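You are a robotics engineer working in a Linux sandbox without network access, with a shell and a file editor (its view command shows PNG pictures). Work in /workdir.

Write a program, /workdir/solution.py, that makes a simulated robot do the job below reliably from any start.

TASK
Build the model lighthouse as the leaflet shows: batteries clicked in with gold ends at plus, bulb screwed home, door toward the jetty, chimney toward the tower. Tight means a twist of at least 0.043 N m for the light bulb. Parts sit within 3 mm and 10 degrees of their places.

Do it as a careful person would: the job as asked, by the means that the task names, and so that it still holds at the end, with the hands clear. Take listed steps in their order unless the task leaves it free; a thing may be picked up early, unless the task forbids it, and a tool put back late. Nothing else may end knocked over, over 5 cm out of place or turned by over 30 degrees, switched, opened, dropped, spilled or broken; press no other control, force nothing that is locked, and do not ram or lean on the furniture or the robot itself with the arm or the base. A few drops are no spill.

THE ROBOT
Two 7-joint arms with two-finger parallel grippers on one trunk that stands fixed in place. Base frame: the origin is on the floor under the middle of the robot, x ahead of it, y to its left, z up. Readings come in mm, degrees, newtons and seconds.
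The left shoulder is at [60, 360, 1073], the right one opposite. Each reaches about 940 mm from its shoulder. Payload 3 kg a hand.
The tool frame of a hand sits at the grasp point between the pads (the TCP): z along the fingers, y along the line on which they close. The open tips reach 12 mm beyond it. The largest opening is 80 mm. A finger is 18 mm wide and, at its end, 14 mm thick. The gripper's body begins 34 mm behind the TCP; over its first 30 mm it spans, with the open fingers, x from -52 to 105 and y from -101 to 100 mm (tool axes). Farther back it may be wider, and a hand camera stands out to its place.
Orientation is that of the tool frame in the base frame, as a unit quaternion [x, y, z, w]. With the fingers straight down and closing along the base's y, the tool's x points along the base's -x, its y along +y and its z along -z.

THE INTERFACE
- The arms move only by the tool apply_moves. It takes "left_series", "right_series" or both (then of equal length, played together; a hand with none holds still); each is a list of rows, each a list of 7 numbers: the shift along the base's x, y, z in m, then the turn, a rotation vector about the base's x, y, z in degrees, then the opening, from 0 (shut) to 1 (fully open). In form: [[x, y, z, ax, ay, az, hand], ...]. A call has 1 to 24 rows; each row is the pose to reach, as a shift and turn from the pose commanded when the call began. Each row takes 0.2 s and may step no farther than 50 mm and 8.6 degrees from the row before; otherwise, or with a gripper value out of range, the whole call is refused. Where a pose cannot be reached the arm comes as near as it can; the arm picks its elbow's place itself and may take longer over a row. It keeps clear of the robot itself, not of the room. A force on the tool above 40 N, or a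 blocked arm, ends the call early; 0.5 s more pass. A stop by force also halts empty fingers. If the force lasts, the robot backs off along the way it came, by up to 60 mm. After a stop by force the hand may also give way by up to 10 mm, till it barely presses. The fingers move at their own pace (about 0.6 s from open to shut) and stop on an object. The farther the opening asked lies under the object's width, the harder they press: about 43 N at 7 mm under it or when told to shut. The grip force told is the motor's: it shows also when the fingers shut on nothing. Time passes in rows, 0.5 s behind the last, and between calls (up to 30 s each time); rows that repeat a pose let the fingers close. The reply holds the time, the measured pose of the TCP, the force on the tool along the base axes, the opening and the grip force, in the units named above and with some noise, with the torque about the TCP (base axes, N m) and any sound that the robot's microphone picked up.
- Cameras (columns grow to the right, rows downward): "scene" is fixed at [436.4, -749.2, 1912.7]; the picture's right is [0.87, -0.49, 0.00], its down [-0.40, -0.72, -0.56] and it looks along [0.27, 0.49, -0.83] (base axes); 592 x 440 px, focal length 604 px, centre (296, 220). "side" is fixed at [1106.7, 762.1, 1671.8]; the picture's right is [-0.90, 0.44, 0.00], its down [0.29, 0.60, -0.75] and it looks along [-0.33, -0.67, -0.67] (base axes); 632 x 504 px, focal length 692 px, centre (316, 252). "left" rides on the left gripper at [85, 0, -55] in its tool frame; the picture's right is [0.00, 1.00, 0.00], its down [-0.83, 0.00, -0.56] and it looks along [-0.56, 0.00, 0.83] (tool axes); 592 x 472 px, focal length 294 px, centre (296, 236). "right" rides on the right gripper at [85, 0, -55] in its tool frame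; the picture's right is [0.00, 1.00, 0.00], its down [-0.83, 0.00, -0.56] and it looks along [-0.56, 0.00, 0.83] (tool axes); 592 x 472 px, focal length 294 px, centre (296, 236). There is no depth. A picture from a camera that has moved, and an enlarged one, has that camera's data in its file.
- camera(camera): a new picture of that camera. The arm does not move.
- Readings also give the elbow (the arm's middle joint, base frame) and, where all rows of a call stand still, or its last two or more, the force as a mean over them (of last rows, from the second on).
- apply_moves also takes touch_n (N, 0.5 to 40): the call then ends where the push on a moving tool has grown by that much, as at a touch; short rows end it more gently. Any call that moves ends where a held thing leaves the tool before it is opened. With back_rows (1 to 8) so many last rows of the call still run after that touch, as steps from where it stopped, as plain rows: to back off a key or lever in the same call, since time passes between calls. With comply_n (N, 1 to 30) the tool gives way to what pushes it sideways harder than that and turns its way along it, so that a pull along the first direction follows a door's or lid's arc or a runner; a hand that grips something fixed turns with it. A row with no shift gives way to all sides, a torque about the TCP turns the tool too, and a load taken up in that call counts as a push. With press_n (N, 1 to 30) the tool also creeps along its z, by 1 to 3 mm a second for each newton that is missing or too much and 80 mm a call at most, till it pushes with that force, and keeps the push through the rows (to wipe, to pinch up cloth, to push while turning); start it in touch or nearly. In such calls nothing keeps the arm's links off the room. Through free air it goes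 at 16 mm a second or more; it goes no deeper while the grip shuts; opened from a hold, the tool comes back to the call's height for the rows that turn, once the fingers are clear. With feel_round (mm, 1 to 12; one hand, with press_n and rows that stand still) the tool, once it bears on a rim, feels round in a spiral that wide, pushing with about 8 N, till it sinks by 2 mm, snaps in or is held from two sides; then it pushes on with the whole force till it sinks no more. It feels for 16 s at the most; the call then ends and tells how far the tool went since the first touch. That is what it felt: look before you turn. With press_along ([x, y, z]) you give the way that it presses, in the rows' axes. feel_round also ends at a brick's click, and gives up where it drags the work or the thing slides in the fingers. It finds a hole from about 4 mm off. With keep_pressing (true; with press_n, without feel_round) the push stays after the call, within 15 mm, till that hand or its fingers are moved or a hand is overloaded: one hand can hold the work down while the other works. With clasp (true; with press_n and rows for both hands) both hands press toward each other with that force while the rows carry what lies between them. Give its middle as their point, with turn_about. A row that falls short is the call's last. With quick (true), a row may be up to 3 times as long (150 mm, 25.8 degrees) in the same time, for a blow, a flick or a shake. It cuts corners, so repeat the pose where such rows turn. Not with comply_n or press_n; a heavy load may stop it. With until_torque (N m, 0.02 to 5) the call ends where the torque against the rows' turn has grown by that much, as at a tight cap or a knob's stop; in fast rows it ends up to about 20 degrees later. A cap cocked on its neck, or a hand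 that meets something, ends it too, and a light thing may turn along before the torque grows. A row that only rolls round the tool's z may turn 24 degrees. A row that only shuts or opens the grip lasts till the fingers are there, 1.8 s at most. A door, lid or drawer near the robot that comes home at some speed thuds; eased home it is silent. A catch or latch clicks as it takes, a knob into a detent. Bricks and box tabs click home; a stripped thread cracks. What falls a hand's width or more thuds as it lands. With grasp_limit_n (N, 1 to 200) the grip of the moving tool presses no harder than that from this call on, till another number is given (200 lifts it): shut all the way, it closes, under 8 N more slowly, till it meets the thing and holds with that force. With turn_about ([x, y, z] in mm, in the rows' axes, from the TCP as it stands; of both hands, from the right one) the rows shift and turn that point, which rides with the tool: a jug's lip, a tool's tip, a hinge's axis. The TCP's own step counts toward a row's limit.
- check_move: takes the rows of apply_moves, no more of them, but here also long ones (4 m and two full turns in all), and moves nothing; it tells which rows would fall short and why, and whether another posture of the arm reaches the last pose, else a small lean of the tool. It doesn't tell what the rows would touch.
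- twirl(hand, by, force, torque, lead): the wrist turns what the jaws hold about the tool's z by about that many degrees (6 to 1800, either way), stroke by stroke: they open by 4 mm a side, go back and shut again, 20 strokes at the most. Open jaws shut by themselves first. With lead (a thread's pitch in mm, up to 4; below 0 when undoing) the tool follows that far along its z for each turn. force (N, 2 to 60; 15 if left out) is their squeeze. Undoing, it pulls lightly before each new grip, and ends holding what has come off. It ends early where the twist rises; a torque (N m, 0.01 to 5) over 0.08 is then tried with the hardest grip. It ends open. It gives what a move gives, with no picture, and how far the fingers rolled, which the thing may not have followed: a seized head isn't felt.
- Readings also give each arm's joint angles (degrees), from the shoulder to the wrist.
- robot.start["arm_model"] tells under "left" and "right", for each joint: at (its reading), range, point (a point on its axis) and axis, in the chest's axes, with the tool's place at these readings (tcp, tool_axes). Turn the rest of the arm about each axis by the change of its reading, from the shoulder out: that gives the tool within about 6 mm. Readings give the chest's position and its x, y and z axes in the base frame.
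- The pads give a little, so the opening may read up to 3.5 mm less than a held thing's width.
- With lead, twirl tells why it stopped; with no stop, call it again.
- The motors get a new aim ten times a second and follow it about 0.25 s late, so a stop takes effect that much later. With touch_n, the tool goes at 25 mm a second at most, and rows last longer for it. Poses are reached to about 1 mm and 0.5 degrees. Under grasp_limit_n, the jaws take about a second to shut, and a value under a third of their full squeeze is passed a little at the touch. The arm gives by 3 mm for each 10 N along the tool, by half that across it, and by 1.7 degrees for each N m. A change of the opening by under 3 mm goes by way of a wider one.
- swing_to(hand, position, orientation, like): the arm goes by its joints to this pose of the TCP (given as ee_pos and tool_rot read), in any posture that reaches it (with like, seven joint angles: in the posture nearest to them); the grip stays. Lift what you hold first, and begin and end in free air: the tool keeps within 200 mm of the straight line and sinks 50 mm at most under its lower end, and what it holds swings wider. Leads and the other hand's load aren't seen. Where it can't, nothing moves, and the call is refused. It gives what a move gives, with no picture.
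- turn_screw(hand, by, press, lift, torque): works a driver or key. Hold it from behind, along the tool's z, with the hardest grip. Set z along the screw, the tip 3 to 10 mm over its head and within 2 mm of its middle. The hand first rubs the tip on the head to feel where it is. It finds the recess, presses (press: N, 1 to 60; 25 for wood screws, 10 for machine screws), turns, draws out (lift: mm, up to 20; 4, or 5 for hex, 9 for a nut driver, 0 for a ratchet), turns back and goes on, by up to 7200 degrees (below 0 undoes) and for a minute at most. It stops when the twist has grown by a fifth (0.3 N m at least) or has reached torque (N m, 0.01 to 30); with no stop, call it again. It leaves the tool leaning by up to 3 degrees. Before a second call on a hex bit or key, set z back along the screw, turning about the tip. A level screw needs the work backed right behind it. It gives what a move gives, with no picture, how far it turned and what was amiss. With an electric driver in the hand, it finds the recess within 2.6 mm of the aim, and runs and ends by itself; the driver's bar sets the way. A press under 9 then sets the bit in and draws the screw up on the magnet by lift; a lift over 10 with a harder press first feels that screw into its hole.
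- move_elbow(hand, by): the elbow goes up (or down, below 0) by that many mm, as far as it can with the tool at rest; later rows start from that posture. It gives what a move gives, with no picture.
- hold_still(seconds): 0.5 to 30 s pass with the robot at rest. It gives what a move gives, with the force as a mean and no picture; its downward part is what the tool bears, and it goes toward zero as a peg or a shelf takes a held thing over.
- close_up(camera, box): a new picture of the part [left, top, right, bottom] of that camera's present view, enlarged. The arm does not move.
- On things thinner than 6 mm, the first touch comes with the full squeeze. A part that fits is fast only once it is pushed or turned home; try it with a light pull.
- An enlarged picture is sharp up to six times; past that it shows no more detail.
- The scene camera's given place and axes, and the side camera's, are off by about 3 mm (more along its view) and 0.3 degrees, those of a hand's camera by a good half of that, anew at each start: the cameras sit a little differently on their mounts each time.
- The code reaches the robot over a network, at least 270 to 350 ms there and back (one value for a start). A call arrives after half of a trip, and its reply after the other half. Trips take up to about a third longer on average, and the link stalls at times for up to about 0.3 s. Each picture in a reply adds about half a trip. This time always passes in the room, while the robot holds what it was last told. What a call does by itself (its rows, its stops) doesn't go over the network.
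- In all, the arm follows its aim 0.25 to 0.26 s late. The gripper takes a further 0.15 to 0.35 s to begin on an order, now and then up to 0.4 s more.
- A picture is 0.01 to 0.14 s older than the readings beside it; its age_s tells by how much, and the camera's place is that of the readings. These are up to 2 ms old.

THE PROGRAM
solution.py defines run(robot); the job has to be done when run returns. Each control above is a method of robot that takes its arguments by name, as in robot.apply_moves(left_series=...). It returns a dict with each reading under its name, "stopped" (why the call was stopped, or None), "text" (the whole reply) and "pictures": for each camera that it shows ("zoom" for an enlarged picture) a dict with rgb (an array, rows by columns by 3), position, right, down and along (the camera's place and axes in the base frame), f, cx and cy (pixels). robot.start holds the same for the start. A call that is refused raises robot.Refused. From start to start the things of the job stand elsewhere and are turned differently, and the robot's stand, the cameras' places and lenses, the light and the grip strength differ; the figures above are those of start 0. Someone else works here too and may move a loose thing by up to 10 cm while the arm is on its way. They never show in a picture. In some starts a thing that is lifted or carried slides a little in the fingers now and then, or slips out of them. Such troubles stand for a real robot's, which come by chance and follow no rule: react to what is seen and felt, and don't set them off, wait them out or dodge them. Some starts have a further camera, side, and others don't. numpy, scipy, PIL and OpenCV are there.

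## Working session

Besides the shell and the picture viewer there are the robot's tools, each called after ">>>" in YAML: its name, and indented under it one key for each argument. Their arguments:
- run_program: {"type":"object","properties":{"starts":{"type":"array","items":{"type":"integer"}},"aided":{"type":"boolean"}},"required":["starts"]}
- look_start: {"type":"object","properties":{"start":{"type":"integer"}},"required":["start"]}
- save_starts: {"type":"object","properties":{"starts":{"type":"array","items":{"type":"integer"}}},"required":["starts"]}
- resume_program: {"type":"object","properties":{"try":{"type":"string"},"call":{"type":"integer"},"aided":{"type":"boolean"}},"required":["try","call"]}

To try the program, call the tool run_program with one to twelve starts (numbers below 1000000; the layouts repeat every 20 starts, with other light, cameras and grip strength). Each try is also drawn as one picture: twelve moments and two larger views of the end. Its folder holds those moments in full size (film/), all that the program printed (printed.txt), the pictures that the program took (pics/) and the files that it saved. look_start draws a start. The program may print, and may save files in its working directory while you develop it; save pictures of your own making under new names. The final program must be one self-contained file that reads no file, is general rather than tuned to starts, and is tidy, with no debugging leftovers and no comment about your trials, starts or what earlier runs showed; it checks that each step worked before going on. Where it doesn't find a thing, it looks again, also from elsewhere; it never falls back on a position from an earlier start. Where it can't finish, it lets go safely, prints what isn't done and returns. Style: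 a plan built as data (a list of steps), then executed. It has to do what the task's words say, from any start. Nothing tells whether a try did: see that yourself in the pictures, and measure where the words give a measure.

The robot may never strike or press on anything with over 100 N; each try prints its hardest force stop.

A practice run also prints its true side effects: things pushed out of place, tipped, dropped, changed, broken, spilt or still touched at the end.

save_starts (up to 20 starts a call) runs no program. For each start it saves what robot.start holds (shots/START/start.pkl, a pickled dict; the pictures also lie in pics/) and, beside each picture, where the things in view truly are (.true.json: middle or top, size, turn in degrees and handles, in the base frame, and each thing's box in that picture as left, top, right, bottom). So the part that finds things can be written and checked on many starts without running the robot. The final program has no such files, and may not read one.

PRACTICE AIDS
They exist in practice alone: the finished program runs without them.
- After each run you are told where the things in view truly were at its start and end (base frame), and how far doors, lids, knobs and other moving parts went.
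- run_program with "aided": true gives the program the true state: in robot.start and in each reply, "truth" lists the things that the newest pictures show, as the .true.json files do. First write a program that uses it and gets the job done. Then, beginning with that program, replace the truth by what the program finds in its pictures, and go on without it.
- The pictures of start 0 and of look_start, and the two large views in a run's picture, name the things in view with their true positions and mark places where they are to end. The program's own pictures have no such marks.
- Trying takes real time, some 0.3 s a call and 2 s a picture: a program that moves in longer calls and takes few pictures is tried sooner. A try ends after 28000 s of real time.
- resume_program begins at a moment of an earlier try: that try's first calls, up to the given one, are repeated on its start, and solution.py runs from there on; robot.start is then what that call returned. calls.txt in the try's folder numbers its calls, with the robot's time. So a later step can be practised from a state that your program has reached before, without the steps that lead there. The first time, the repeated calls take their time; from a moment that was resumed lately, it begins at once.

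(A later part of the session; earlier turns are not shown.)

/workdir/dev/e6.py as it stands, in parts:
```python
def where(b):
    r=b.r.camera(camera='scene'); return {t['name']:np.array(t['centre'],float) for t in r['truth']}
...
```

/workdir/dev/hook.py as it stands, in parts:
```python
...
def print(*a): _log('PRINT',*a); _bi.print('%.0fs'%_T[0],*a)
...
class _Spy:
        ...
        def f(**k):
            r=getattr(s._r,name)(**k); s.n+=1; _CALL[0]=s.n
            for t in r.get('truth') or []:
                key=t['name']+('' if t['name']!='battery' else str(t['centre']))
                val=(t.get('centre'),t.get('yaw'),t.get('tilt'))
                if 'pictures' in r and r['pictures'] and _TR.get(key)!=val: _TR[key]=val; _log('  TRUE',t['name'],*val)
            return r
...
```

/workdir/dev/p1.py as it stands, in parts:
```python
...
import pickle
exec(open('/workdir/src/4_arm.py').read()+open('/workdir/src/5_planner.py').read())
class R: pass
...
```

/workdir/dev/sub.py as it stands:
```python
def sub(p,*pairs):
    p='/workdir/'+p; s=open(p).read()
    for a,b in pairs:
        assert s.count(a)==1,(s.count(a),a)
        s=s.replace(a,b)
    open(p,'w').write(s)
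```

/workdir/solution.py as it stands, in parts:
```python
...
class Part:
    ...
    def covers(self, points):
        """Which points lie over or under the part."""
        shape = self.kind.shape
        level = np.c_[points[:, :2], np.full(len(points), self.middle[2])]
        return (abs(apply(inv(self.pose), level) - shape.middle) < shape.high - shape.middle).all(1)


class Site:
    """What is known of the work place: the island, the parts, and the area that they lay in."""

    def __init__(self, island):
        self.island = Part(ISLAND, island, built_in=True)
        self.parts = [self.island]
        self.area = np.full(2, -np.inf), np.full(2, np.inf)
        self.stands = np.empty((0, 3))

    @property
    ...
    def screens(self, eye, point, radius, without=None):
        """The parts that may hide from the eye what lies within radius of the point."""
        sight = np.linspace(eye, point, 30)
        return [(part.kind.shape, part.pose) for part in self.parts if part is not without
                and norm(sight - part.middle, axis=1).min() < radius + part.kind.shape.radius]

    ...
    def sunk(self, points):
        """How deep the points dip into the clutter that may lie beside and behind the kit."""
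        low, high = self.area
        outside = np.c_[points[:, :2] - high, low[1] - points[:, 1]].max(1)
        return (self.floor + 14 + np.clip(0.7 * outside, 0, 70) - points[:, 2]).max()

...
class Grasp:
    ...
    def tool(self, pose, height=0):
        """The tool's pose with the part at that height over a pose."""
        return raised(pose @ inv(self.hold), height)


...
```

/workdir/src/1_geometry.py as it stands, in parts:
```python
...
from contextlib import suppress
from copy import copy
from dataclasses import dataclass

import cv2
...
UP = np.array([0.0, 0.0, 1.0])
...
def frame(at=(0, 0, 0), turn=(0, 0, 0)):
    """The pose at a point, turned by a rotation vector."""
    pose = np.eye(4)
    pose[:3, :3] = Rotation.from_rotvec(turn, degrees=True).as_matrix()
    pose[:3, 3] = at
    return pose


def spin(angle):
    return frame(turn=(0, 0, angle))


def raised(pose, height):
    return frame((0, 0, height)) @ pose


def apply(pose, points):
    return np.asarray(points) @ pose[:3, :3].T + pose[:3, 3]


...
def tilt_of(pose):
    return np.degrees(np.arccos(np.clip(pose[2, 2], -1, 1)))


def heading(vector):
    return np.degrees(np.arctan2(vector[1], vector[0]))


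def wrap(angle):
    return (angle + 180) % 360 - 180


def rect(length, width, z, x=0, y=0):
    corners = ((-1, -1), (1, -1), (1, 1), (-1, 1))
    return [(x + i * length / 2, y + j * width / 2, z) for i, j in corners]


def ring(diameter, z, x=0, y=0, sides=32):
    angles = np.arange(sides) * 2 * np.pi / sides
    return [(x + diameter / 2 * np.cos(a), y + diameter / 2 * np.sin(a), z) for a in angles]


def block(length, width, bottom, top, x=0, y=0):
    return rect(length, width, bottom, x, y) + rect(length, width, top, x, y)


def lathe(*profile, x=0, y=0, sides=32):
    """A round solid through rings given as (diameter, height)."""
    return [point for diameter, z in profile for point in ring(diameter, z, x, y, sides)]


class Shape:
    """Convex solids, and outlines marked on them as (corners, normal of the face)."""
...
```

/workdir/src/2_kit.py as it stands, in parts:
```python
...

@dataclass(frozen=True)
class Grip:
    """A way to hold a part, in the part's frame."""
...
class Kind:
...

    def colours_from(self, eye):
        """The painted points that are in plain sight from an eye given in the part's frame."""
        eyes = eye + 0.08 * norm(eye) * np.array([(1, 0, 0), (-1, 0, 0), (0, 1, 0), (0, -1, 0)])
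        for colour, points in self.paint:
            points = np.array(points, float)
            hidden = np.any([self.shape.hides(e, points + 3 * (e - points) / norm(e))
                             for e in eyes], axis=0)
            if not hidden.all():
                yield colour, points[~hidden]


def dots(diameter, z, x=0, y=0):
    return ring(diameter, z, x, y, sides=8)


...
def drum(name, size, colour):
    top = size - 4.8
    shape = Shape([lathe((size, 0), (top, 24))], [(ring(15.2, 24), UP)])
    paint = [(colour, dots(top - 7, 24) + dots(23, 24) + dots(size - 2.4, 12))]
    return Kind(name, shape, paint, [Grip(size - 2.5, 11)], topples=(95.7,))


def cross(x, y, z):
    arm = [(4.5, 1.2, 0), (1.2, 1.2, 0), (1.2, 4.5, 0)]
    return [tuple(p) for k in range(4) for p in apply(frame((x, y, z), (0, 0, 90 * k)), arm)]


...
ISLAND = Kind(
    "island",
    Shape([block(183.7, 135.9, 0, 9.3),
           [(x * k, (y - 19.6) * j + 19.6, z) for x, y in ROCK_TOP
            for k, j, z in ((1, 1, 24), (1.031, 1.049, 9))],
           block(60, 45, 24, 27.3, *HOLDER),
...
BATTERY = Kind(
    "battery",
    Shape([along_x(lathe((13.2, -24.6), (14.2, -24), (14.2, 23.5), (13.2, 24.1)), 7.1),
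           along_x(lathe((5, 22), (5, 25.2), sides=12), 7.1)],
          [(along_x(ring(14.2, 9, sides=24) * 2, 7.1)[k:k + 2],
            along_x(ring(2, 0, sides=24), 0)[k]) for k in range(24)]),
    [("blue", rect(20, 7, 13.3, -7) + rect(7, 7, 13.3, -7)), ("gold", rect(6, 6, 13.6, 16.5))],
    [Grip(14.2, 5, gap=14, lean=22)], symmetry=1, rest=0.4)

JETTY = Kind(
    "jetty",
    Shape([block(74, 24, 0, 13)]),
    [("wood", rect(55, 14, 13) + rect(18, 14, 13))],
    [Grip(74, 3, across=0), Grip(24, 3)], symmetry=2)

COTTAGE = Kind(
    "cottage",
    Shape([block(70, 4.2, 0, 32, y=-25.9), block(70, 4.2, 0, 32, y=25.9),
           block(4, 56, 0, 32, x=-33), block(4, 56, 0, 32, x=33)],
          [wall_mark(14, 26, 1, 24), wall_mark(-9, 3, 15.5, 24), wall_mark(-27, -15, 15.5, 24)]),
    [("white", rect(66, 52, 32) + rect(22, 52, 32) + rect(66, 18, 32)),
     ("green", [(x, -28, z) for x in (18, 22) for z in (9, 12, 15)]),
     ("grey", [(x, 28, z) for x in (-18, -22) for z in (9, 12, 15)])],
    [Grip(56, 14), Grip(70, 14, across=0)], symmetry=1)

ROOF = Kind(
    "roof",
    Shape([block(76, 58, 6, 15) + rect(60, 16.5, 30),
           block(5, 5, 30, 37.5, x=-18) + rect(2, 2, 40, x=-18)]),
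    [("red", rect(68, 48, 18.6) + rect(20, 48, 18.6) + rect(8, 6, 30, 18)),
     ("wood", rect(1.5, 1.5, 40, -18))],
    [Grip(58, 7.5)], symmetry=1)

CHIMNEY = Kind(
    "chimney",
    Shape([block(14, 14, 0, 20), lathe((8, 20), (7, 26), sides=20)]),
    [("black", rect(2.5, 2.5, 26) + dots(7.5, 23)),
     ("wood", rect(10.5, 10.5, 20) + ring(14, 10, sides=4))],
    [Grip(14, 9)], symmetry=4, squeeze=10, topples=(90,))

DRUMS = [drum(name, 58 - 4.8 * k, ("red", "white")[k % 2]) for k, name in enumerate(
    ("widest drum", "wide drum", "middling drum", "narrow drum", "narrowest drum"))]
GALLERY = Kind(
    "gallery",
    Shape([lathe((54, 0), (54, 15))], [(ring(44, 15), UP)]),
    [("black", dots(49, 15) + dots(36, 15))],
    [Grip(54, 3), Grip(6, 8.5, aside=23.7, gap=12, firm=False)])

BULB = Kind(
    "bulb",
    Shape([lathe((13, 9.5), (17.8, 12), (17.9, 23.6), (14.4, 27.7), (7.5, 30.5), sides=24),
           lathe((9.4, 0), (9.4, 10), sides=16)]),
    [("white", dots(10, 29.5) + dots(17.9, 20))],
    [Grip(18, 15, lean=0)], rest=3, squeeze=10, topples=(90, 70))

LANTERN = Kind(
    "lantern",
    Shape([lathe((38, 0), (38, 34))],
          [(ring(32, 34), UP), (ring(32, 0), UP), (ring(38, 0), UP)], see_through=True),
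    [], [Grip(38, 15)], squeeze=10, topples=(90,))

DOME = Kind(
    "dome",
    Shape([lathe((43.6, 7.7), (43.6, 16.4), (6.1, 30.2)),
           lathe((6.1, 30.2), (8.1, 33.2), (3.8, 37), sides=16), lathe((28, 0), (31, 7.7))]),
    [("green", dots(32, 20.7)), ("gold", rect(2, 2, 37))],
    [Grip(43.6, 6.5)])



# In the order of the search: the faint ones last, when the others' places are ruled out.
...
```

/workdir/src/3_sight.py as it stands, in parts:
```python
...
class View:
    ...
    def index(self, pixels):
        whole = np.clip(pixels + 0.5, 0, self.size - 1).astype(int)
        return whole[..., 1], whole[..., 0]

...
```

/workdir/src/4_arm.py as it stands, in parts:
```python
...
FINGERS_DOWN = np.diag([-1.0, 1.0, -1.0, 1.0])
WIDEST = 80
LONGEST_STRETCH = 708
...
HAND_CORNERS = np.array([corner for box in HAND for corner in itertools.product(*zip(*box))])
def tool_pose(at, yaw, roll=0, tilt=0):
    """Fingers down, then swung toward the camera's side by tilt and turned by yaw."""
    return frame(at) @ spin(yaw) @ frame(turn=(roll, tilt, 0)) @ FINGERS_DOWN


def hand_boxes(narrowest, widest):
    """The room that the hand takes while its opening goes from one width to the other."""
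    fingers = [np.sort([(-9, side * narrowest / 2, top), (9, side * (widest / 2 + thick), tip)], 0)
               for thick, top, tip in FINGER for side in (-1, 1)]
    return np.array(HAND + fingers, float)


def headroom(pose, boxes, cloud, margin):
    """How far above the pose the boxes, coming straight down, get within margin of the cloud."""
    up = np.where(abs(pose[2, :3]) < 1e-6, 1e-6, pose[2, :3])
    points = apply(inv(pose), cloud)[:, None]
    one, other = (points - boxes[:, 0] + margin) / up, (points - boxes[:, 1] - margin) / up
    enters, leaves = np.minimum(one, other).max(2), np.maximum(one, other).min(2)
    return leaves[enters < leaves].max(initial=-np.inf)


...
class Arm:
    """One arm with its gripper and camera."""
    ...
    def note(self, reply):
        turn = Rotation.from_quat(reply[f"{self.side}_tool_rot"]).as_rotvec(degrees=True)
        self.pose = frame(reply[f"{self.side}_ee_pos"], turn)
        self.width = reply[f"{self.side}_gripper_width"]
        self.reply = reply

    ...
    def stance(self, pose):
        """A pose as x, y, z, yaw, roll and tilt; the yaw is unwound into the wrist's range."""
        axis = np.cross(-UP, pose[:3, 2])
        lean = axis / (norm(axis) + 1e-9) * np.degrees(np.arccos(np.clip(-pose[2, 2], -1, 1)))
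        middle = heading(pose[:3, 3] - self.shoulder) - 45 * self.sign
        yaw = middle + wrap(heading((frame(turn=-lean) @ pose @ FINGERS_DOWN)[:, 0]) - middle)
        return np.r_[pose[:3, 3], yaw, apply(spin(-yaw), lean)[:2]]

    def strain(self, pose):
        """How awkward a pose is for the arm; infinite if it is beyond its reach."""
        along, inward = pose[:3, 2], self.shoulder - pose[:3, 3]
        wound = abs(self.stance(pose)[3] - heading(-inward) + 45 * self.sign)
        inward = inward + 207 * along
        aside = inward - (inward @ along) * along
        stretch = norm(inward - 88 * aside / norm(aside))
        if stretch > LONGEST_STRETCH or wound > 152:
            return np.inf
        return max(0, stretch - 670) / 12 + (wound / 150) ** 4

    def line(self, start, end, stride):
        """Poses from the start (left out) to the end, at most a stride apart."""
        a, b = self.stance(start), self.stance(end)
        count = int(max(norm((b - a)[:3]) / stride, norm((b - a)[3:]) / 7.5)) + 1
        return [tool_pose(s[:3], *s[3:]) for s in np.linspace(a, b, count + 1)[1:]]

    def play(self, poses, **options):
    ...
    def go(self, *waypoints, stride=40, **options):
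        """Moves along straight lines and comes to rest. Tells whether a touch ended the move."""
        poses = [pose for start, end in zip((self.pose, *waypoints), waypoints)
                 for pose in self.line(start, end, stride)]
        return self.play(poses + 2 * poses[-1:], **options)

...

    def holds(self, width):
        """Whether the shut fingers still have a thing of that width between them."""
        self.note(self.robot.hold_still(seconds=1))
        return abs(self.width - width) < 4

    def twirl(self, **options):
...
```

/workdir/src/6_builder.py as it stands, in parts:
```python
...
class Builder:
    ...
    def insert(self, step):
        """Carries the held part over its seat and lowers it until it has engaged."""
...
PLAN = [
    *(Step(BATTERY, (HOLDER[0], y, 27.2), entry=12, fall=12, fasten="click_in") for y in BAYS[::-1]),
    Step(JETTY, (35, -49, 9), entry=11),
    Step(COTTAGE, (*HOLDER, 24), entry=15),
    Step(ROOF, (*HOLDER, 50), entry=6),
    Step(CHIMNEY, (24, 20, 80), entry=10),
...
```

```bash
cd /workdir && cp -r src /tmp/src_v2 && python3 - <<'E'
import sys; sys.path.insert(0,'dev')
from sub import sub
sub('src/1_geometry.py',
("from dataclasses import dataclass\n","from dataclasses import dataclass, field, replace\nfrom functools import cache\n"),
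("from copy import copy\n",""),
)
s=open('src/2_kit.py').read()
a=s.index("@dataclass(frozen=True)\nclass Grip"); b=s.index("    def colours_from")
s=s[:a]+'''UPRIGHT, OVERTURNED, ON_ITS_SIDE = (0, 0, 0), (0, 180, 0), (0, 90, 0)


@dataclass(frozen=True)
class Grip:
    """A way to hold an upright part, in the part's frame."""
    width: float
    low: float          # height of the fingers' lowest corner
    across: float = 90  # direction in which the fingers close
    aside: float = 0    # shift from the part's middle in that direction
    gap: float = 16     # how much wider the fingers come down
    lean: float = 33    # how far the hand may lean
    cost: float = 0
    risk: float = 0     # the further cost of relying on it all the way to the seat

    def fits(self, opening):
        return -3.5 < opening - self.width < 1.5


@dataclass(frozen=True, eq=False)
class Kind:
    """A kind of part. Its frame sits in the middle of its underside."""
    name: str
    shape: Shape
    paint: list                 # (colour, points on its surface)
    grips: list = ()
    lies: tuple = (UPRIGHT,)    # the turns in which it can lie on the bare board
    symmetry: int = 0           # in how many turns about z it looks the same; 0 if it is round
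    squeeze: float = 15
    stand: Shape = None         # what it lies in when it is laid out

    def ready(self):
        """Its pose over the board when it is laid out."""
        return frame((0, 0, -self.stand.low[2] if self.stand else 0))

    def lying(self, turn):
        """Its pose when, turned like that, it touches a level surface around the origin."""
        x, y, _ = apply(turn, self.shape.middle)
        return frame((-x, -y, -apply(turn, self.shape.cloud)[:, 2].min())) @ turn

    def attitudes(self):
        return [self.lying(frame(turn=turn)) for turn in self.lies]

    def alike(self, pose):
        """In how many turns about the vertical it looks as in that pose; 0 for all."""
        return self.symmetry if abs(pose[2, 2]) > 0.99 else 1

    def turns(self, pose):
        """The poses that can't be told from that one."""
        return pose @ spins(self.symmetry or 36)

'''+s[b:]
open('src/2_kit.py','w').write(s)
sub('src/1_geometry.py',('''def raised(''','''@cache
def spins(count):
    return np.array([spin(360 * k / count) for k in range(count)])


def raised('''))
sub('src/2_kit.py',
("""[(ring(15.2, 24), UP)])
    paint = [(colour, dots(top - 7, 24) + dots(23, 24) + dots(size - 2.4, 12))]
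    return Kind(name, shape, paint, [Grip(size - 2.5, 11)], topples=(95.7,))""",
"""[(ring(15.2, 24), UP), (ring(15.2, 0), -UP)])
    paint = [(colour, dots(top - 7, 24) + dots(23, 24) + dots(size - 2.4, 12) + dots(30, 0))]
    return Kind(name, shape, paint, [Grip(size - 2.5, 11)], (UPRIGHT, (0, 95.7, 0), OVERTURNED))"""),
("""    [("blue", rect(20, 7, 13.3, -7) + rect(7, 7, 13.3, -7)), ("gold", rect(6, 6, 13.6, 16.5))],
    [Grip(14.2, 5, gap=14, lean=22)], symmetry=1, rest=0.4)""",
"""    [("blue", rect(20, 7, 13.3, -7) + rect(7, 7, 13.3, -7)), ("gold", rect(6, 6, 13.6, 16.5))],
    [Grip(14.2, 1.5, gap=14, lean=15), Grip(14.2, 5, gap=14, lean=22, cost=3, risk=20),
     Grip(49.8, 2, across=0, aside=0.3, gap=14, risk=np.inf)],
    symmetry=1, stand=Shape([block(30, 19, -0.4, 2.4)]))"""),
("""    [("wood", rect(55, 14, 13) + rect(18, 14, 13))],
    [Grip(74, 3, across=0), Grip(24, 3)], symmetry=2)""",
"""    [("wood", block(55, 14, 0, 13) + block(18, 14, 0, 13))],
    [Grip(74, 3, across=0), Grip(24, 3, cost=3)], (UPRIGHT, (90, 0, 0), OVERTURNED), symmetry=2)"""),
("""    [("white", rect(66, 52, 32) + rect(22, 52, 32) + rect(66, 18, 32)),""",
"""    [("white", block(66, 52, 0, 32) + block(22, 52, 0, 32) + block(66, 18, 0, 32)),"""),
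("""    [Grip(56, 14), Grip(70, 14, across=0)], symmetry=1)""",
"""    [Grip(56, 14), Grip(70, 14, across=0, cost=3),
     *(Grip(4.2, 19, across, aside, cost=5, risk=10)
       for across, aside in ((90, 25.9), (90, -25.9), (0, 33), (0, -33)))],
    (UPRIGHT, ON_ITS_SIDE, (0, -90, 0), (90, 0, 0), (-90, 0, 0), OVERTURNED), symmetry=1)"""),
("""    [Grip(58, 7.5)], symmetry=1)""","""    [Grip(58, 7.5), Grip(76, 7.5, across=0, cost=5)], symmetry=1)"""),
("""    [Grip(14, 9)], symmetry=4, squeeze=10, topples=(90,))""","""    [Grip(14, 9)], (UPRIGHT, ON_ITS_SIDE), symmetry=4, squeeze=10)"""),
("""[(ring(44, 15), UP)]),
    [("black", dots(49, 15) + dots(36, 15))],
    [Grip(54, 3), Grip(6, 8.5, aside=23.7, gap=12, firm=False)])""",
"""[(ring(44, 15), UP)]),
    [("black", dots(49, 15) + dots(36, 15) + dots(54, 7) + dots(40, 0))],
    [Grip(54, 3), Grip(6, 8.5, aside=23.7, gap=12, cost=3, risk=np.inf)],
    (UPRIGHT, ON_ITS_SIDE, OVERTURNED))"""),
("lathe((9.4, 0), (9.4, 10), sides=16)]),","lathe((4, 0), (9.4, 1.6), (9.4, 10), sides=16)]),"),
("""[Grip(18, 15, lean=0)], rest=3, squeeze=10, topples=(90, 70))""","""[Grip(18, 15, lean=0)], (ON_ITS_SIDE, (0, 70, 0)), squeeze=10,
    stand=Shape([lathe((34, -3), (34, 9))]))"""),
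("""[], [Grip(38, 15)], squeeze=10, topples=(90,))""","""[], [Grip(38, 15)], (UPRIGHT, ON_ITS_SIDE), squeeze=10)"""),
("""    [("green", dots(32, 20.7)), ("gold", rect(2, 2, 37))],
    [Grip(43.6, 6.5)])


""","""    [("green", dots(32, 20.7) + dots(43.6, 12) + dots(37, 7.7)), ("gold", rect(2, 2, 37))],
    [Grip(43.6, 6.5)], (UPRIGHT, (0, 134, 0), ON_ITS_SIDE))
"""),
)
sub('src/4_arm.py',
('''    up = np.where(abs(pose[2, :3]) < 1e-6, 1e-6, pose[2, :3])
''','''    reach = abs(boxes[:, 1] - boxes[:, 0] + 2 * margin) @ abs(pose[:3, :3]).T / 2
    middles = apply(pose, boxes.mean(1))
    low, high = (middles - reach).min(0), (middles + reach).max(0) + 1000 * UP
    cloud = cloud[((low < cloud) & (cloud < high)).all(1)]
    up = np.where(abs(pose[2, :3]) < 1e-6, 1e-6, pose[2, :3])
'''),
('''        """A pose as x, y, z, yaw, roll and tilt; the yaw is unwound into the wrist's range."""
        axis = np.cross(-UP, pose[:3, 2])
        lean = axis / (norm(axis) + 1e-9) * np.degrees(np.arccos(np.clip(-pose[2, 2], -1, 1)))
        middle = heading(pose[:3, 3] - self.shoulder) - 45 * self.sign
        yaw = middle + wrap(heading((frame(turn=-lean) @ pose @ FINGERS_DOWN)[:, 0]) - middle)
        return np.r_[pose[:3, 3], yaw, apply(spin(-yaw), lean)[:2]]

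    def strain(self, pose):
        """How awkward a pose is for the arm; infinite if it is beyond its reach."""
        along, inward = pose[:3, 2], self.shoulder - pose[:3, 3]
        wound = abs(self.stance(pose)[3] - heading(-inward) + 45 * self.sign)
        inward = inward + 207 * along
        aside = inward - (inward @ along) * along
        stretch = norm(inward - 88 * aside / norm(aside))
        if stretch > LONGEST_STRETCH or wound > 152:
            return np.inf
        return max(0, stretch - 670) / 12 + (wound / 150) ** 4

    def line(self, start, end, stride):
        """Poses from the start (left out) to the end, at most a stride apart."""
        a, b = self.stance(start), self.stance(end)
        count = int(max(norm((b - a)[:3]) / stride, norm((b - a)[3:]) / 7.5)) + 1
        return [tool_pose(s[:3], *s[3:]) for s in np.linspace(a, b, count + 1)[1:]]
''','''        """Poses as x, y, z, yaw, roll and tilt; the yaw is unwound into the wrist's range."""
        x, y, z, at = (pose @ FINGERS_DOWN).T[:, :3]
        middle = heading((at.T - self.shoulder).T) - 45 * self.sign
        yaw = middle + wrap(heading((x[0] + y[1], x[1] - y[0])) - middle)
        scale = np.degrees(1) / np.sinc(np.arccos(np.clip(z[2], -0.99, 1)) / np.pi)
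        return np.array([*at, yaw, scale * y[2], -scale * x[2]]).T

    def strain(self, poses):
        """How awkward the poses are for the arm; infinite where they are beyond its reach."""
        along, inward = poses[:, :3, 2], self.shoulder - poses[:, :3, 3]
        wound = abs(self.stance(poses)[:, 3] - heading(-inward.T) + 45 * self.sign)
        inward = inward + 207 * along
        ahead = (inward * along).sum(1)
        stretch = np.hypot(ahead, norm(inward - ahead[:, None] * along, axis=1) - 88)
        return np.where((stretch > LONGEST_STRETCH) | (wound > 152), np.inf,
                        np.maximum(stretch - 670, 0) / 12 + (wound / 150) ** 4)
'''),
('''def hand_boxes(''','''def path_through(stances, stride):
    """Tool poses from the first stance (left out) through the others, at most a stride apart."""
    poses = []
    for a, b in zip(stances, stances[1:]):
        count = int(max(norm((b - a)[:3]) / stride, norm((b - a)[3:]) / 7.5)) + 1
        poses += [tool_pose(s[:3], *s[3:]) for s in np.linspace(a, b, count + 1)[1:]]
    return poses


def hand_boxes('''),
('''        poses = [pose for start, end in zip((self.pose, *waypoints), waypoints)
                 for pose in self.line(start, end, stride)]
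''','''        poses = path_through(self.stance(np.array([self.pose, *waypoints])), stride)
'''),
('''    def holds(self, width):
        """Whether the shut fingers still have a thing of that width between them."""
        self.note(self.robot.hold_still(seconds=1))
        return abs(self.width - width) < 4
''','''    def holds(self, grip):
        """Whether the shut fingers still have the thing between them."""
        self.note(self.robot.hold_still(seconds=1))
        return grip.fits(self.width)
'''),
)
E
cat > src/5_planner.py <<'E'
# ---------------------------------------------------------------- planning

TILTS = (0, 8, -8, 15, -15, 22, -22, 28, 33)    # of the hand against an upright part
LETTING_GO = 7      # how far the fingers open to let go
SWAY = 10           # the room left for a part to slide or swing in the fingers
RELAY = 6           # the cost of laying a part down on its way


@dataclass(eq=False)
class Part:
    kind: Kind
    pose: np.ndarray
    built_in: bool = False

    @property
    def cloud(self):
        return apply(self.pose, self.kind.shape.cloud)

    @property
    def middle(self):
        return apply(self.pose, self.kind.shape.middle)

    def covers(self, points):
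        """Which points lie over or under the part."""
        shape = self.kind.shape
        level = np.c_[points[:, :2], np.full(len(points), self.middle[2])]
        return (abs(apply(inv(self.pose), level) - shape.middle) < shape.high - shape.middle).all(1)


@dataclass(eq=False)
class Site:
    """What is known of the work place: the island, the parts, and the area that they lay in."""
    parts: list
    area: tuple = ((-np.inf, -np.inf), (np.inf, np.inf))
    stands: list = field(default_factory=list)

    @property
    def island(self):
        return self.parts[0]

    @property
    def floor(self):
        return self.island.pose[2, 3]

    def cloud(self):
        return np.vstack([part.cloud for part in self.parts] + self.stands)

    def loose(self, kind):
        return [part for part in self.parts if part.kind is kind and not part.built_in]

    def forget(self, part):
        self.parts = [other for other in self.parts if other is not part]

    def without(self, part):
        return replace(self, parts=[other for other in self.parts if other is not part])

    def move_island(self, pose):
        change = pose @ inv(self.island.pose)
        for part in self.parts:
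            if part.built_in:
                part.pose = change @ part.pose

    def screens(self, eye, point, radius, without=None):
        """The parts that may hide from the eye what lies within radius of the point."""
        sight = np.linspace(eye, point, 30)
        return [(part.kind.shape, part.pose) for part in self.parts if part is not without
                and norm(sight - part.middle, axis=1).min() < radius + part.kind.shape.radius]

    def mark_area(self):
        """Notes the area that the kit takes up, and the stands that parts lie in."""
        cloud = self.cloud()[:, :2]
        self.area = cloud.min(0) - 4, cloud.max(0) + 4
        self.stands = [apply(part.pose, part.kind.stand.cloud) for part in self.parts
                       if part.kind.stand and tilt_of(part.pose) < 10]

    def outside(self, points):
        """How far the points lie outside the kit's area."""
        return np.maximum(self.area[0] - points[..., :2], points[..., :2] - self.area[1]).max(-1)

    def sunk(self, points):
        """How deep the points dip into the clutter that may lie beside and behind the kit."""
        beyond = self.outside(np.maximum(points, (self.area[0][0], -np.inf, 0)))
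        return (self.floor + 14 + np.clip(0.7 * beyond, 0, 70) - points[..., 2]).max(-1)

    def clearings(self, part, shoulders, attitudes, count):
        """Poses for a part in free places of the board: near it, roomy and within easy reach."""
        others, radius = KDTree(self.cloud()[:, :2]), part.kind.shape.radius
        spots = np.mgrid[tuple(slice(low, high, 8) for low, high in zip(*self.area))]
        spots = spots.reshape(2, -1).T
        spots = spots[(self.outside(spots) < -0.6 * radius)
                      & ~np.any([other.covers(spots) for other in self.parts], axis=0)]
        room = others.query(spots)[0] - radius
        reach = KDTree(np.array(shoulders)[:, :2]).query(spots)[0]
        costs = (norm(spots - part.middle[:2], axis=1) + 4 * np.maximum(45 - room, 0)
                 + 2 * np.maximum(reach - 720, 0))
        chosen, poses = [], []
        for spot in spots[room > -0.2 * radius][costs[room > -0.2 * radius].argsort()]:
            if len(chosen) < count and all(norm(spot - other) > 35 for other in chosen):
                chosen.append(spot)
        for spot, attitude in itertools.product(chosen, attitudes):
            alike = part.kind.alike(attitude)
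            for yaw in np.arange(0, 360 / alike, 45) if alike else [0]:
                pose = frame((*spot, self.floor)) @ spin(heading(self.island.pose[:, 0]) + yaw)
                cloud = apply(pose @ attitude, part.kind.shape.cloud)
                if self.outside(cloud).max() < 0 and others.query(cloud[:, :2])[0].min() > 10:
                    poses.append(pose @ attitude)
        return poses


@dataclass(eq=False)
class Grasp:
    """How a part is held and, once that is planned, where it is taken and set down."""
    arm: Arm
    part: Part
    grip: Grip
    hold: np.ndarray            # the part's pose in the tool frame
    cost: float
    pick: np.ndarray = None     # the part's pose where it is taken, in the turn that suits the hand
    place: np.ndarray = None    # the same where it is let go
    rise: float = 0             # how high over that place the hand has to stop
    rest: np.ndarray = None     # the pose that it then comes to on the board; None in its seat

    @property
    def opening(self):
        return min(self.grip.width + self.grip.gap, WIDEST)

    def tool(self, pose, height=0):
        """The tool's pose with the part at that height over a pose."""
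        return raised(pose @ inv(self.hold), height)


def cheapest(grasps):
    feasible = [grasp for grasp in grasps if grasp and grasp.cost < np.inf]
    return min(feasible, key=lambda grasp: grasp.cost, default=None)


def plain_holds(kind, grip):
    """Tool poses, in the part's frame, that come from its top; with their costs."""
    for tilt in TILTS:
        if abs(tilt) <= grip.lean:
            sine, cosine = np.sin(np.radians(tilt)), np.cos(np.radians(tilt))
            at = (6 * sine, 0, grip.low + 12 * cosine + 9 * abs(sine))
            yield tool_pose(at, 0, tilt=tilt), 0


def slanting_holds(kind, grip):
    """Tool poses that come from any side, for a part that has fallen over; with their costs."""
    if abs(grip.aside) < 1 and kind.lies != (UPRIGHT,):
        waist = (0, 0, np.clip(kind.shape.middle[2], grip.low + 4, grip.low + 6.5))
        cloud = apply(spin(90 - grip.across), kind.shape.cloud)
        for tilt in range(-180, 180, 12):
            tool = tool_pose(waist, 0, tilt=tilt)
            back = max(0, -30 - apply(inv(tool), cloud)[:, 2].min())
            for x, z, cost in ((0, 0, 2), (0, 7, 3), (6, 8, 4), (-6, 8, 4)):
                yield tool @ frame((x, 0, -max(z, back))), cost


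class Planner:
    """Plans how a part gets to its seat: straight, or laid down and taken anew on the way."""

    def __init__(self, site, arms, part, shunned=()):
        self.site, self.arms, self.part, self.shunned = site.without(part), arms, part, shunned
        self.kind, self.cloud = part.kind, self.site.cloud()

    def grasps(self, *families):
        found = []
        for arm, grip, family in itertools.product(self.arms, self.kind.grips, families):
            for side in (0, 180) if self.kind.symmetry == 1 or grip.aside else (0,):
                axes = spin(grip.across - 90) @ frame((0, grip.aside, 0), (0, 0, side))
                found += [Grasp(arm, self.part, grip, inv(axes @ tool), grip.cost + cost)
                          for tool, cost in family(self.kind, replace(grip, across=grip.across + side))]
        return found

    def clearings(self, attitudes, count):
        return self.site.clearings(self.part, [arm.shoulder for arm in self.arms], attitudes, count)

    def awkwardness(self, grasp, poses, opening):
        """The costs of having the part in these poses, apart from the things around it."""
        arm, tools = grasp.arm, poses @ inv(grasp.hold)
        corners = (tools[:, :3, :3] @ HAND_CORNERS.T + tools[:, :3, 3:]).transpose(0, 2, 1)
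        tips = tools[:, 2, :3] @ np.transpose(rect(18, opening + 30, 12)) + tools[:, 2, 3:]
        bottom = (poses[:, 2, :3] @ self.kind.shape.cloud.T + poses[:, 2, 3:]).min(1)
        grounded = (corners[..., 2].min(1) < self.site.floor + 5) | (tips.min(1) < bottom + 0.5)
        *_, roll, tilt = arm.stance(tools).T
        costs = (np.maximum(arm.strain(tools), arm.strain(raised(tools, 80))) + abs(roll) / 5
                 + np.maximum(self.site.sunk(corners), 0) / 10 + np.maximum(tilt / 24, -tilt / 14))
        for who, tool in self.shunned:
            near = abs(tools - tool)[:, :3] < (0.3, 0.3, 0.3, 15)
            costs += 4 * (who is arm) * near.all((1, 2))
        return np.where(grounded, np.inf, costs)

    def approach(self, grasp, poses, opening, fall=0, extra=0):
        """Of these poses of the part, the one that the hand comes down to best.

        Gives the cost, the pose, and how far above it (at most by fall) the hand must stop.
        """
        best, tools = (np.inf, None, 0), poses @ inv(grasp.hold)
        usable = (abs(tools[:, 2, 1]) < 0.45) & (tools[:, 2, 2] < 0.1)
        if not usable.any():
            return best
        poses, tools, boxes = poses[usable], tools[usable], hand_boxes(grasp.grip.width, opening)
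        costs = self.awkwardness(grasp, poses, opening) + (extra + 0 * usable)[usable]
        for k in costs.argsort()[:40]:
            if costs[k] >= best[0]:
                break
            for margin, price in ((1, 4), (2.5, 2), (4, 1), (8, 0)):
                rise = max(0, headroom(tools[k], boxes, self.cloud, margin))
                if rise > fall:
                    break
                if costs[k] + price + 4 * rise / (fall + 1) < best[0]:
                    best = costs[k] + price + 4 * rise / (fall + 1), poses[k], rise
        return best

    def taking(self, grasp, pose):
        cost, pick, _ = self.approach(grasp, self.kind.turns(pose), grasp.opening)
        return grasp.cost + cost, pick

    def seating(self, grasp, seat, fall):
        cost, place, rise = self.approach(
            grasp, self.kind.turns(seat), grasp.grip.width + LETTING_GO, fall, grasp.grip.risk)
        return replace(grasp, cost=cost, place=place, rise=rise, rest=None)

    def leanings(self, rest):
        """The poses from which the part, let go, sinks to that rest; and their costs."""
        spot = frame((*apply(rest, self.kind.shape.middle)[:2], self.site.floor))
        leans = (12, 22) if tilt_of(rest) < 10 else (12,)
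        turns = [UPRIGHT] + [apply(spin(heading(rest[:, 1]) + side), (lean, 0, 0))
                             for lean in leans for side in range(0, 360, 45)]
        poses = [self.kind.turns(spot @ self.kind.lying(frame(turn=turn) @ rest)) for turn in turns]
        return np.concatenate(poses), np.repeat(norm(turns, axis=1) / 2.5, len(poses[0]))

    def laying(self, grasp, rest, poses, extra=0):
        cost, place, _ = self.approach(grasp, poses, grasp.grip.width + LETTING_GO, extra=extra)
        return replace(grasp, cost=cost, place=place, rise=0, rest=rest)

    def search(self, grasps, rests, seat, fall, leaning=False, held=None):
        """The first move of the cheapest way to the seat, with the part laid down at any rests."""
        landings = [self.leanings(rest) if leaning else (self.kind.turns(rest),) for rest in rests]
        taking = cache(lambda grasp, k: self.taking(grasp, rests[k])[0])
        laying = cache(lambda grasp, k: self.laying(grasp, rests[k], *landings[k]))
        firsts = {held: (0, held.pick)} if held else {
            grasp: self.taking(grasp, self.part.pose) for grasp in grasps}
        firsts = {grasp: first for grasp, first in firsts.items() if first[0] < np.inf}
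        if not firsts:
            return None
        onward = {grasp: self.seating(grasp, seat, fall)
                  for grasp in ([*grasps, *firsts] if rests else firsts)}
        for _ in range(3 if leaning else 1):
            ends = {grasp: end.cost for grasp, end in onward.items() if end.cost < np.inf}
            for k in range(len(rests)):
                rest_of_way = RELAY + min((taking(grasp, k) + cost for grasp, cost in ends.items()),
                                          default=np.inf)
                for grasp in onward if leaning else firsts:
                    if rest_of_way < onward[grasp].cost:
                        move = laying(grasp, k)
                        if move.cost + rest_of_way < onward[grasp].cost:
                            onward[grasp] = replace(move, cost=move.cost + rest_of_way)
            best = cheapest(replace(onward[grasp], pick=pick, cost=cost + onward[grasp].cost)
                            for grasp, (cost, pick) in firsts.items())
            if best:
                return best

    def next_move(self, seat, fall, held=None):
        """The next move on the part's way to its seat, or None if there is no way."""
        plain = self.grasps(plain_holds)
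        move = self.search(plain, [], seat, fall, held=held)
        if not move or move.cost > 16:
            upright = [attitude for attitude in self.kind.attitudes() if tilt_of(attitude) < 10]
            move = self.search(plain, self.clearings(upright, 6), seat, fall, held=held)
        return move or self.search(self.grasps(plain_holds, slanting_holds),
                                   self.clearings(self.kind.attitudes(), 3), seat, fall, True, held)

    def move_aside(self):
        """The best move that lays the part upright somewhere else, or None."""
        upright = [attitude for attitude in self.kind.attitudes() if tilt_of(attitude) < 10]
        rests = [rest for rest in self.clearings(upright, 6)
                 if norm(rest[:2, 3] - self.part.pose[:2, 3]) > 40]
        moves = []
        for grasp in self.grasps(plain_holds):
            cost, pick = self.taking(grasp, self.part.pose)
            if cost < np.inf:
                move = cheapest(self.laying(grasp, rest, self.kind.turns(rest)) for rest in rests)
                moves.append(move and replace(move, pick=pick, cost=cost + move.cost))
        return cheapest(moves)


def route(site, arm, goal, held):
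    """Poses on the way to a goal, clear of all things. A part is carried as low as may be."""
    boxes, lowest = hand_boxes(0, arm.width if held else WIDEST), HAND_CORNERS
    cloud = site.without(held and held.part).cloud()
    start, end = arm.stance(arm.pose), arm.stance(goal)
    if held:
        load = apply(held.hold, held.part.kind.shape.cloud)
        boxes = np.r_[boxes, [[load.min(0) - SWAY, load.max(0) + SWAY]]]
        start[2] = end[2] = min(start[2], end[2])

    def over(stances):
        path = np.array(path_through([stances[0], *stances], 16 if held else 24))
        needs = [max(0, headroom(pose, boxes, cloud, 12), site.sunk(apply(pose, lowest)) + 30,
                     site.sunk(apply(pose, load)) + 6 if held else 0) for pose in path]
        heights = maximum_filter1d(path[:, 2, 3] + needs, 3)
        path[:, 2, 3] = np.minimum(np.maximum.accumulate(heights),
                                   np.maximum.accumulate(heights[::-1])[::-1])
        return path

    paths = [over([start, end])]
    if held and paths[0][:, 2, 3].max() > start[2] + 50 and norm((end - start)[:2]) > 100:
        sideways = np.cross(UP, (end - start)[:3]) / norm((end - start)[:3])
        for shift, turn in itertools.product((0, -35, 35, -70, 70), (0, -45, 45, -90, 90)):
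            detour = np.linspace(start, end, 6)[[1, 4]] + (*(shift * sideways), turn, 0, 0)
            path = over([start, *detour, end])
            if arm.strain(path).max() < np.inf and site.outside(detour).max() < 0:
                paths.append(path)
    return [*min(paths, key=lambda path: (path[:, 2, 3] - site.floor).sum()), goal]


E
cat > dev/p2.py <<'E'
import sys,time,pickle; sys.path[:0]=['/workdir']
exec(''.join(open('/workdir/src/'+f).read() for f in sorted(__import__('os').listdir('/workdir/src')) if f.endswith('.py')))
np.set_printoptions(precision=1,suppress=True,linewidth=170)
TRUE=dict(cottage=(COTTAGE,845,-290),roof=(ROOF,755,-292),chimney=(CHIMNEY,687,-355),jetty=(JETTY,683,-280),d1=(DRUMS[0],850,95),d2=(DRUMS[1],760,30),d3=(DRUMS[2],825,170),d4=(DRUMS[3],760,108),d5=(DRUMS[4],747,175),gallery=(GALLERY,850,8),lantern=(LANTERN,840,-390),dome=(DOME,765,-392),bat1=(BATTERY,690,40),bat2=(BATTERY,690,130),bulb=(BULB,695,-415),island=(ISLAND,740,-120))
ORDER=['bat1','bat2','jetty','cottage','roof','chimney','d1','d2','d3','d4','d5','gallery','bulb','lantern','dome']
from functools import cache
@cache
def get_arms(s):
    class R: pass
    R.start=pickle.load(open(f'/workdir/shots/{s}/start.pkl','rb'))
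    return [Arm(R,h) for h in('right','left')]
def setup(s=0,upto=0):
    parts={n:Part(k,frame((x,y,748.),(0,0,-90))@k.ready()) for n,(k,x,y) in TRUE.items()}
    isl=parts.pop('island'); isl.built_in=True; I=isl.pose
    site=Site([isl,*parts.values()]); site.mark_area()
    for n,step in list(zip(ORDER,PLAN))[:upto]: parts[n].pose=I@frame(step.seat); parts[n].built_in=True
    return get_arms(s),parts,I,site
def desc(g):
    if g is None: return 'None'
    a,b=g.arm.stance(g.tool(g.pick)),g.arm.stance(g.tool(g.place))
    return f"{g.arm.side[0]} w{g.grip.width:.0f}/{g.grip.low:.0f} c{g.cost:.1f} y{a[3]:.0f}>{b[3]:.0f} t{a[5]:.0f}>{b[5]:.0f} ro{a[4]:.0f}>{b[4]:.0f} r{g.rise:.0f} " + ('seat' if g.rest is None else f"to {g.rest[:2,3]} tilt {tilt_of(g.place):.0f}>{tilt_of(g.rest):.0f}")
if __name__=='__main__':
  arms,parts,I,site=setup(int(sys.argv[1]) if len(sys.argv)>1 else 0)
  for n,step in zip(ORDER,PLAN):
    seat=I@frame(step.seat)
    for k in range(4):
        t=time.process_time(); g=Planner(site,arms,parts[n]).next_move(seat,step.fall); t1=time.process_time()
        g.arm.pose=g.tool(g.pick,20); g.arm.width=g.grip.width
        R=np.array(route(site,g.arm,g.tool(g.place,25 if g.rest is not None else step.entry+22),g))
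        print(f'{n:8s}','%.1fs'%(t1-t),desc(g),'| route %.1fs n%d z mean %.0f max %.0f'%(time.process_time()-t1,len(R),(R@g.hold)[:,2,3].mean()-748,(R@g.hold)[:,2,3].max()-748))
        if g.rest is None: break
        parts[n].pose=g.rest
    parts[n].pose=seat; parts[n].built_in=True
E
python3 dev/p2.py
```

```text
bat1     0.7s r w14/5 c27.9 y90>90 t-0>-0 ro0>0 r6 seat | route 1.4s n19 z mean 97 max 181
bat2     0.5s r w14/5 c34.2 y90>90 t-15>-15 ro0>0 r11 seat | route 1.7s n24 z mean 96 max 174
jetty    0.2s r w74/3 c4.0 y0>0 t-0>-0 ro0>0 r0 seat | route 0.0s n10 z mean 52 max 54
cottage  0.3s r w56/14 c4.0 y90>90 t-0>-0 ro0>0 r0 seat | route 1.0s n12 z mean 67 max 71
roof     0.1s r w58/8 c4.0 y90>90 t-0>-0 ro0>0 r0 seat | route 1.1s n11 z mean 73 max 80
chimney  0.1s r w14/9 c1.0 y90>90 t-0>-0 ro0>0 r0 seat | route 1.4s n16 z mean 73 max 119
d1       0.4s l w56/11 c8.3 y-200>-170 t33>33 ro0>0 r74 seat | route 2.1s n14 z mean 161 max 221
d2       1.2s l w51/11 c5.8 y-60>-50 t-22>-22 ro0>0 r54 seat | route 0.0s n9 z mean 186 max 199
d3       0.2s l w46/11 c3.7 y-140>-190 t22>22 ro0>0 r30 seat | route 2.0s n18 z mean 135 max 204
d4       0.2s l w41/11 c2.5 y-110>-190 t22>22 ro0>0 r6 seat | route 2.3s n13 z mean 140 max 201
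d5       0.0s l w36/11 c2.2 y-80>-190 t22>22 ro0>0 r0 seat | route 2.0s n20 z mean 104 max 206
gallery  0.7s l w6/8 c18.3 y-210>-110 t33>33 ro0>0 r0 to [771.  132.1] tilt 0>0 | route 1.8s n17 z mean 27 max 74
gallery  0.1s l w54/3 c2.2 y-110>-190 t22>22 ro0>0 r0 seat | route 2.3s n15 z mean 136 max 207
bulb     0.0s r w18/15 c6.4 y-60>70 t-0>-0 ro0>0 r0 seat | route 2.6s n26 z mean 101 max 189
lantern  0.2s r w38/15 c2.4 y-10>70 t-8>-8 ro0>0 r0 seat | route 2.6s n25 z mean 111 max 209
dome     0.1s r w44/6 c2.8 y40>150 t8>8 ro0>0 r0 seat | route 2.9s n23 z mean 126 max 224
```

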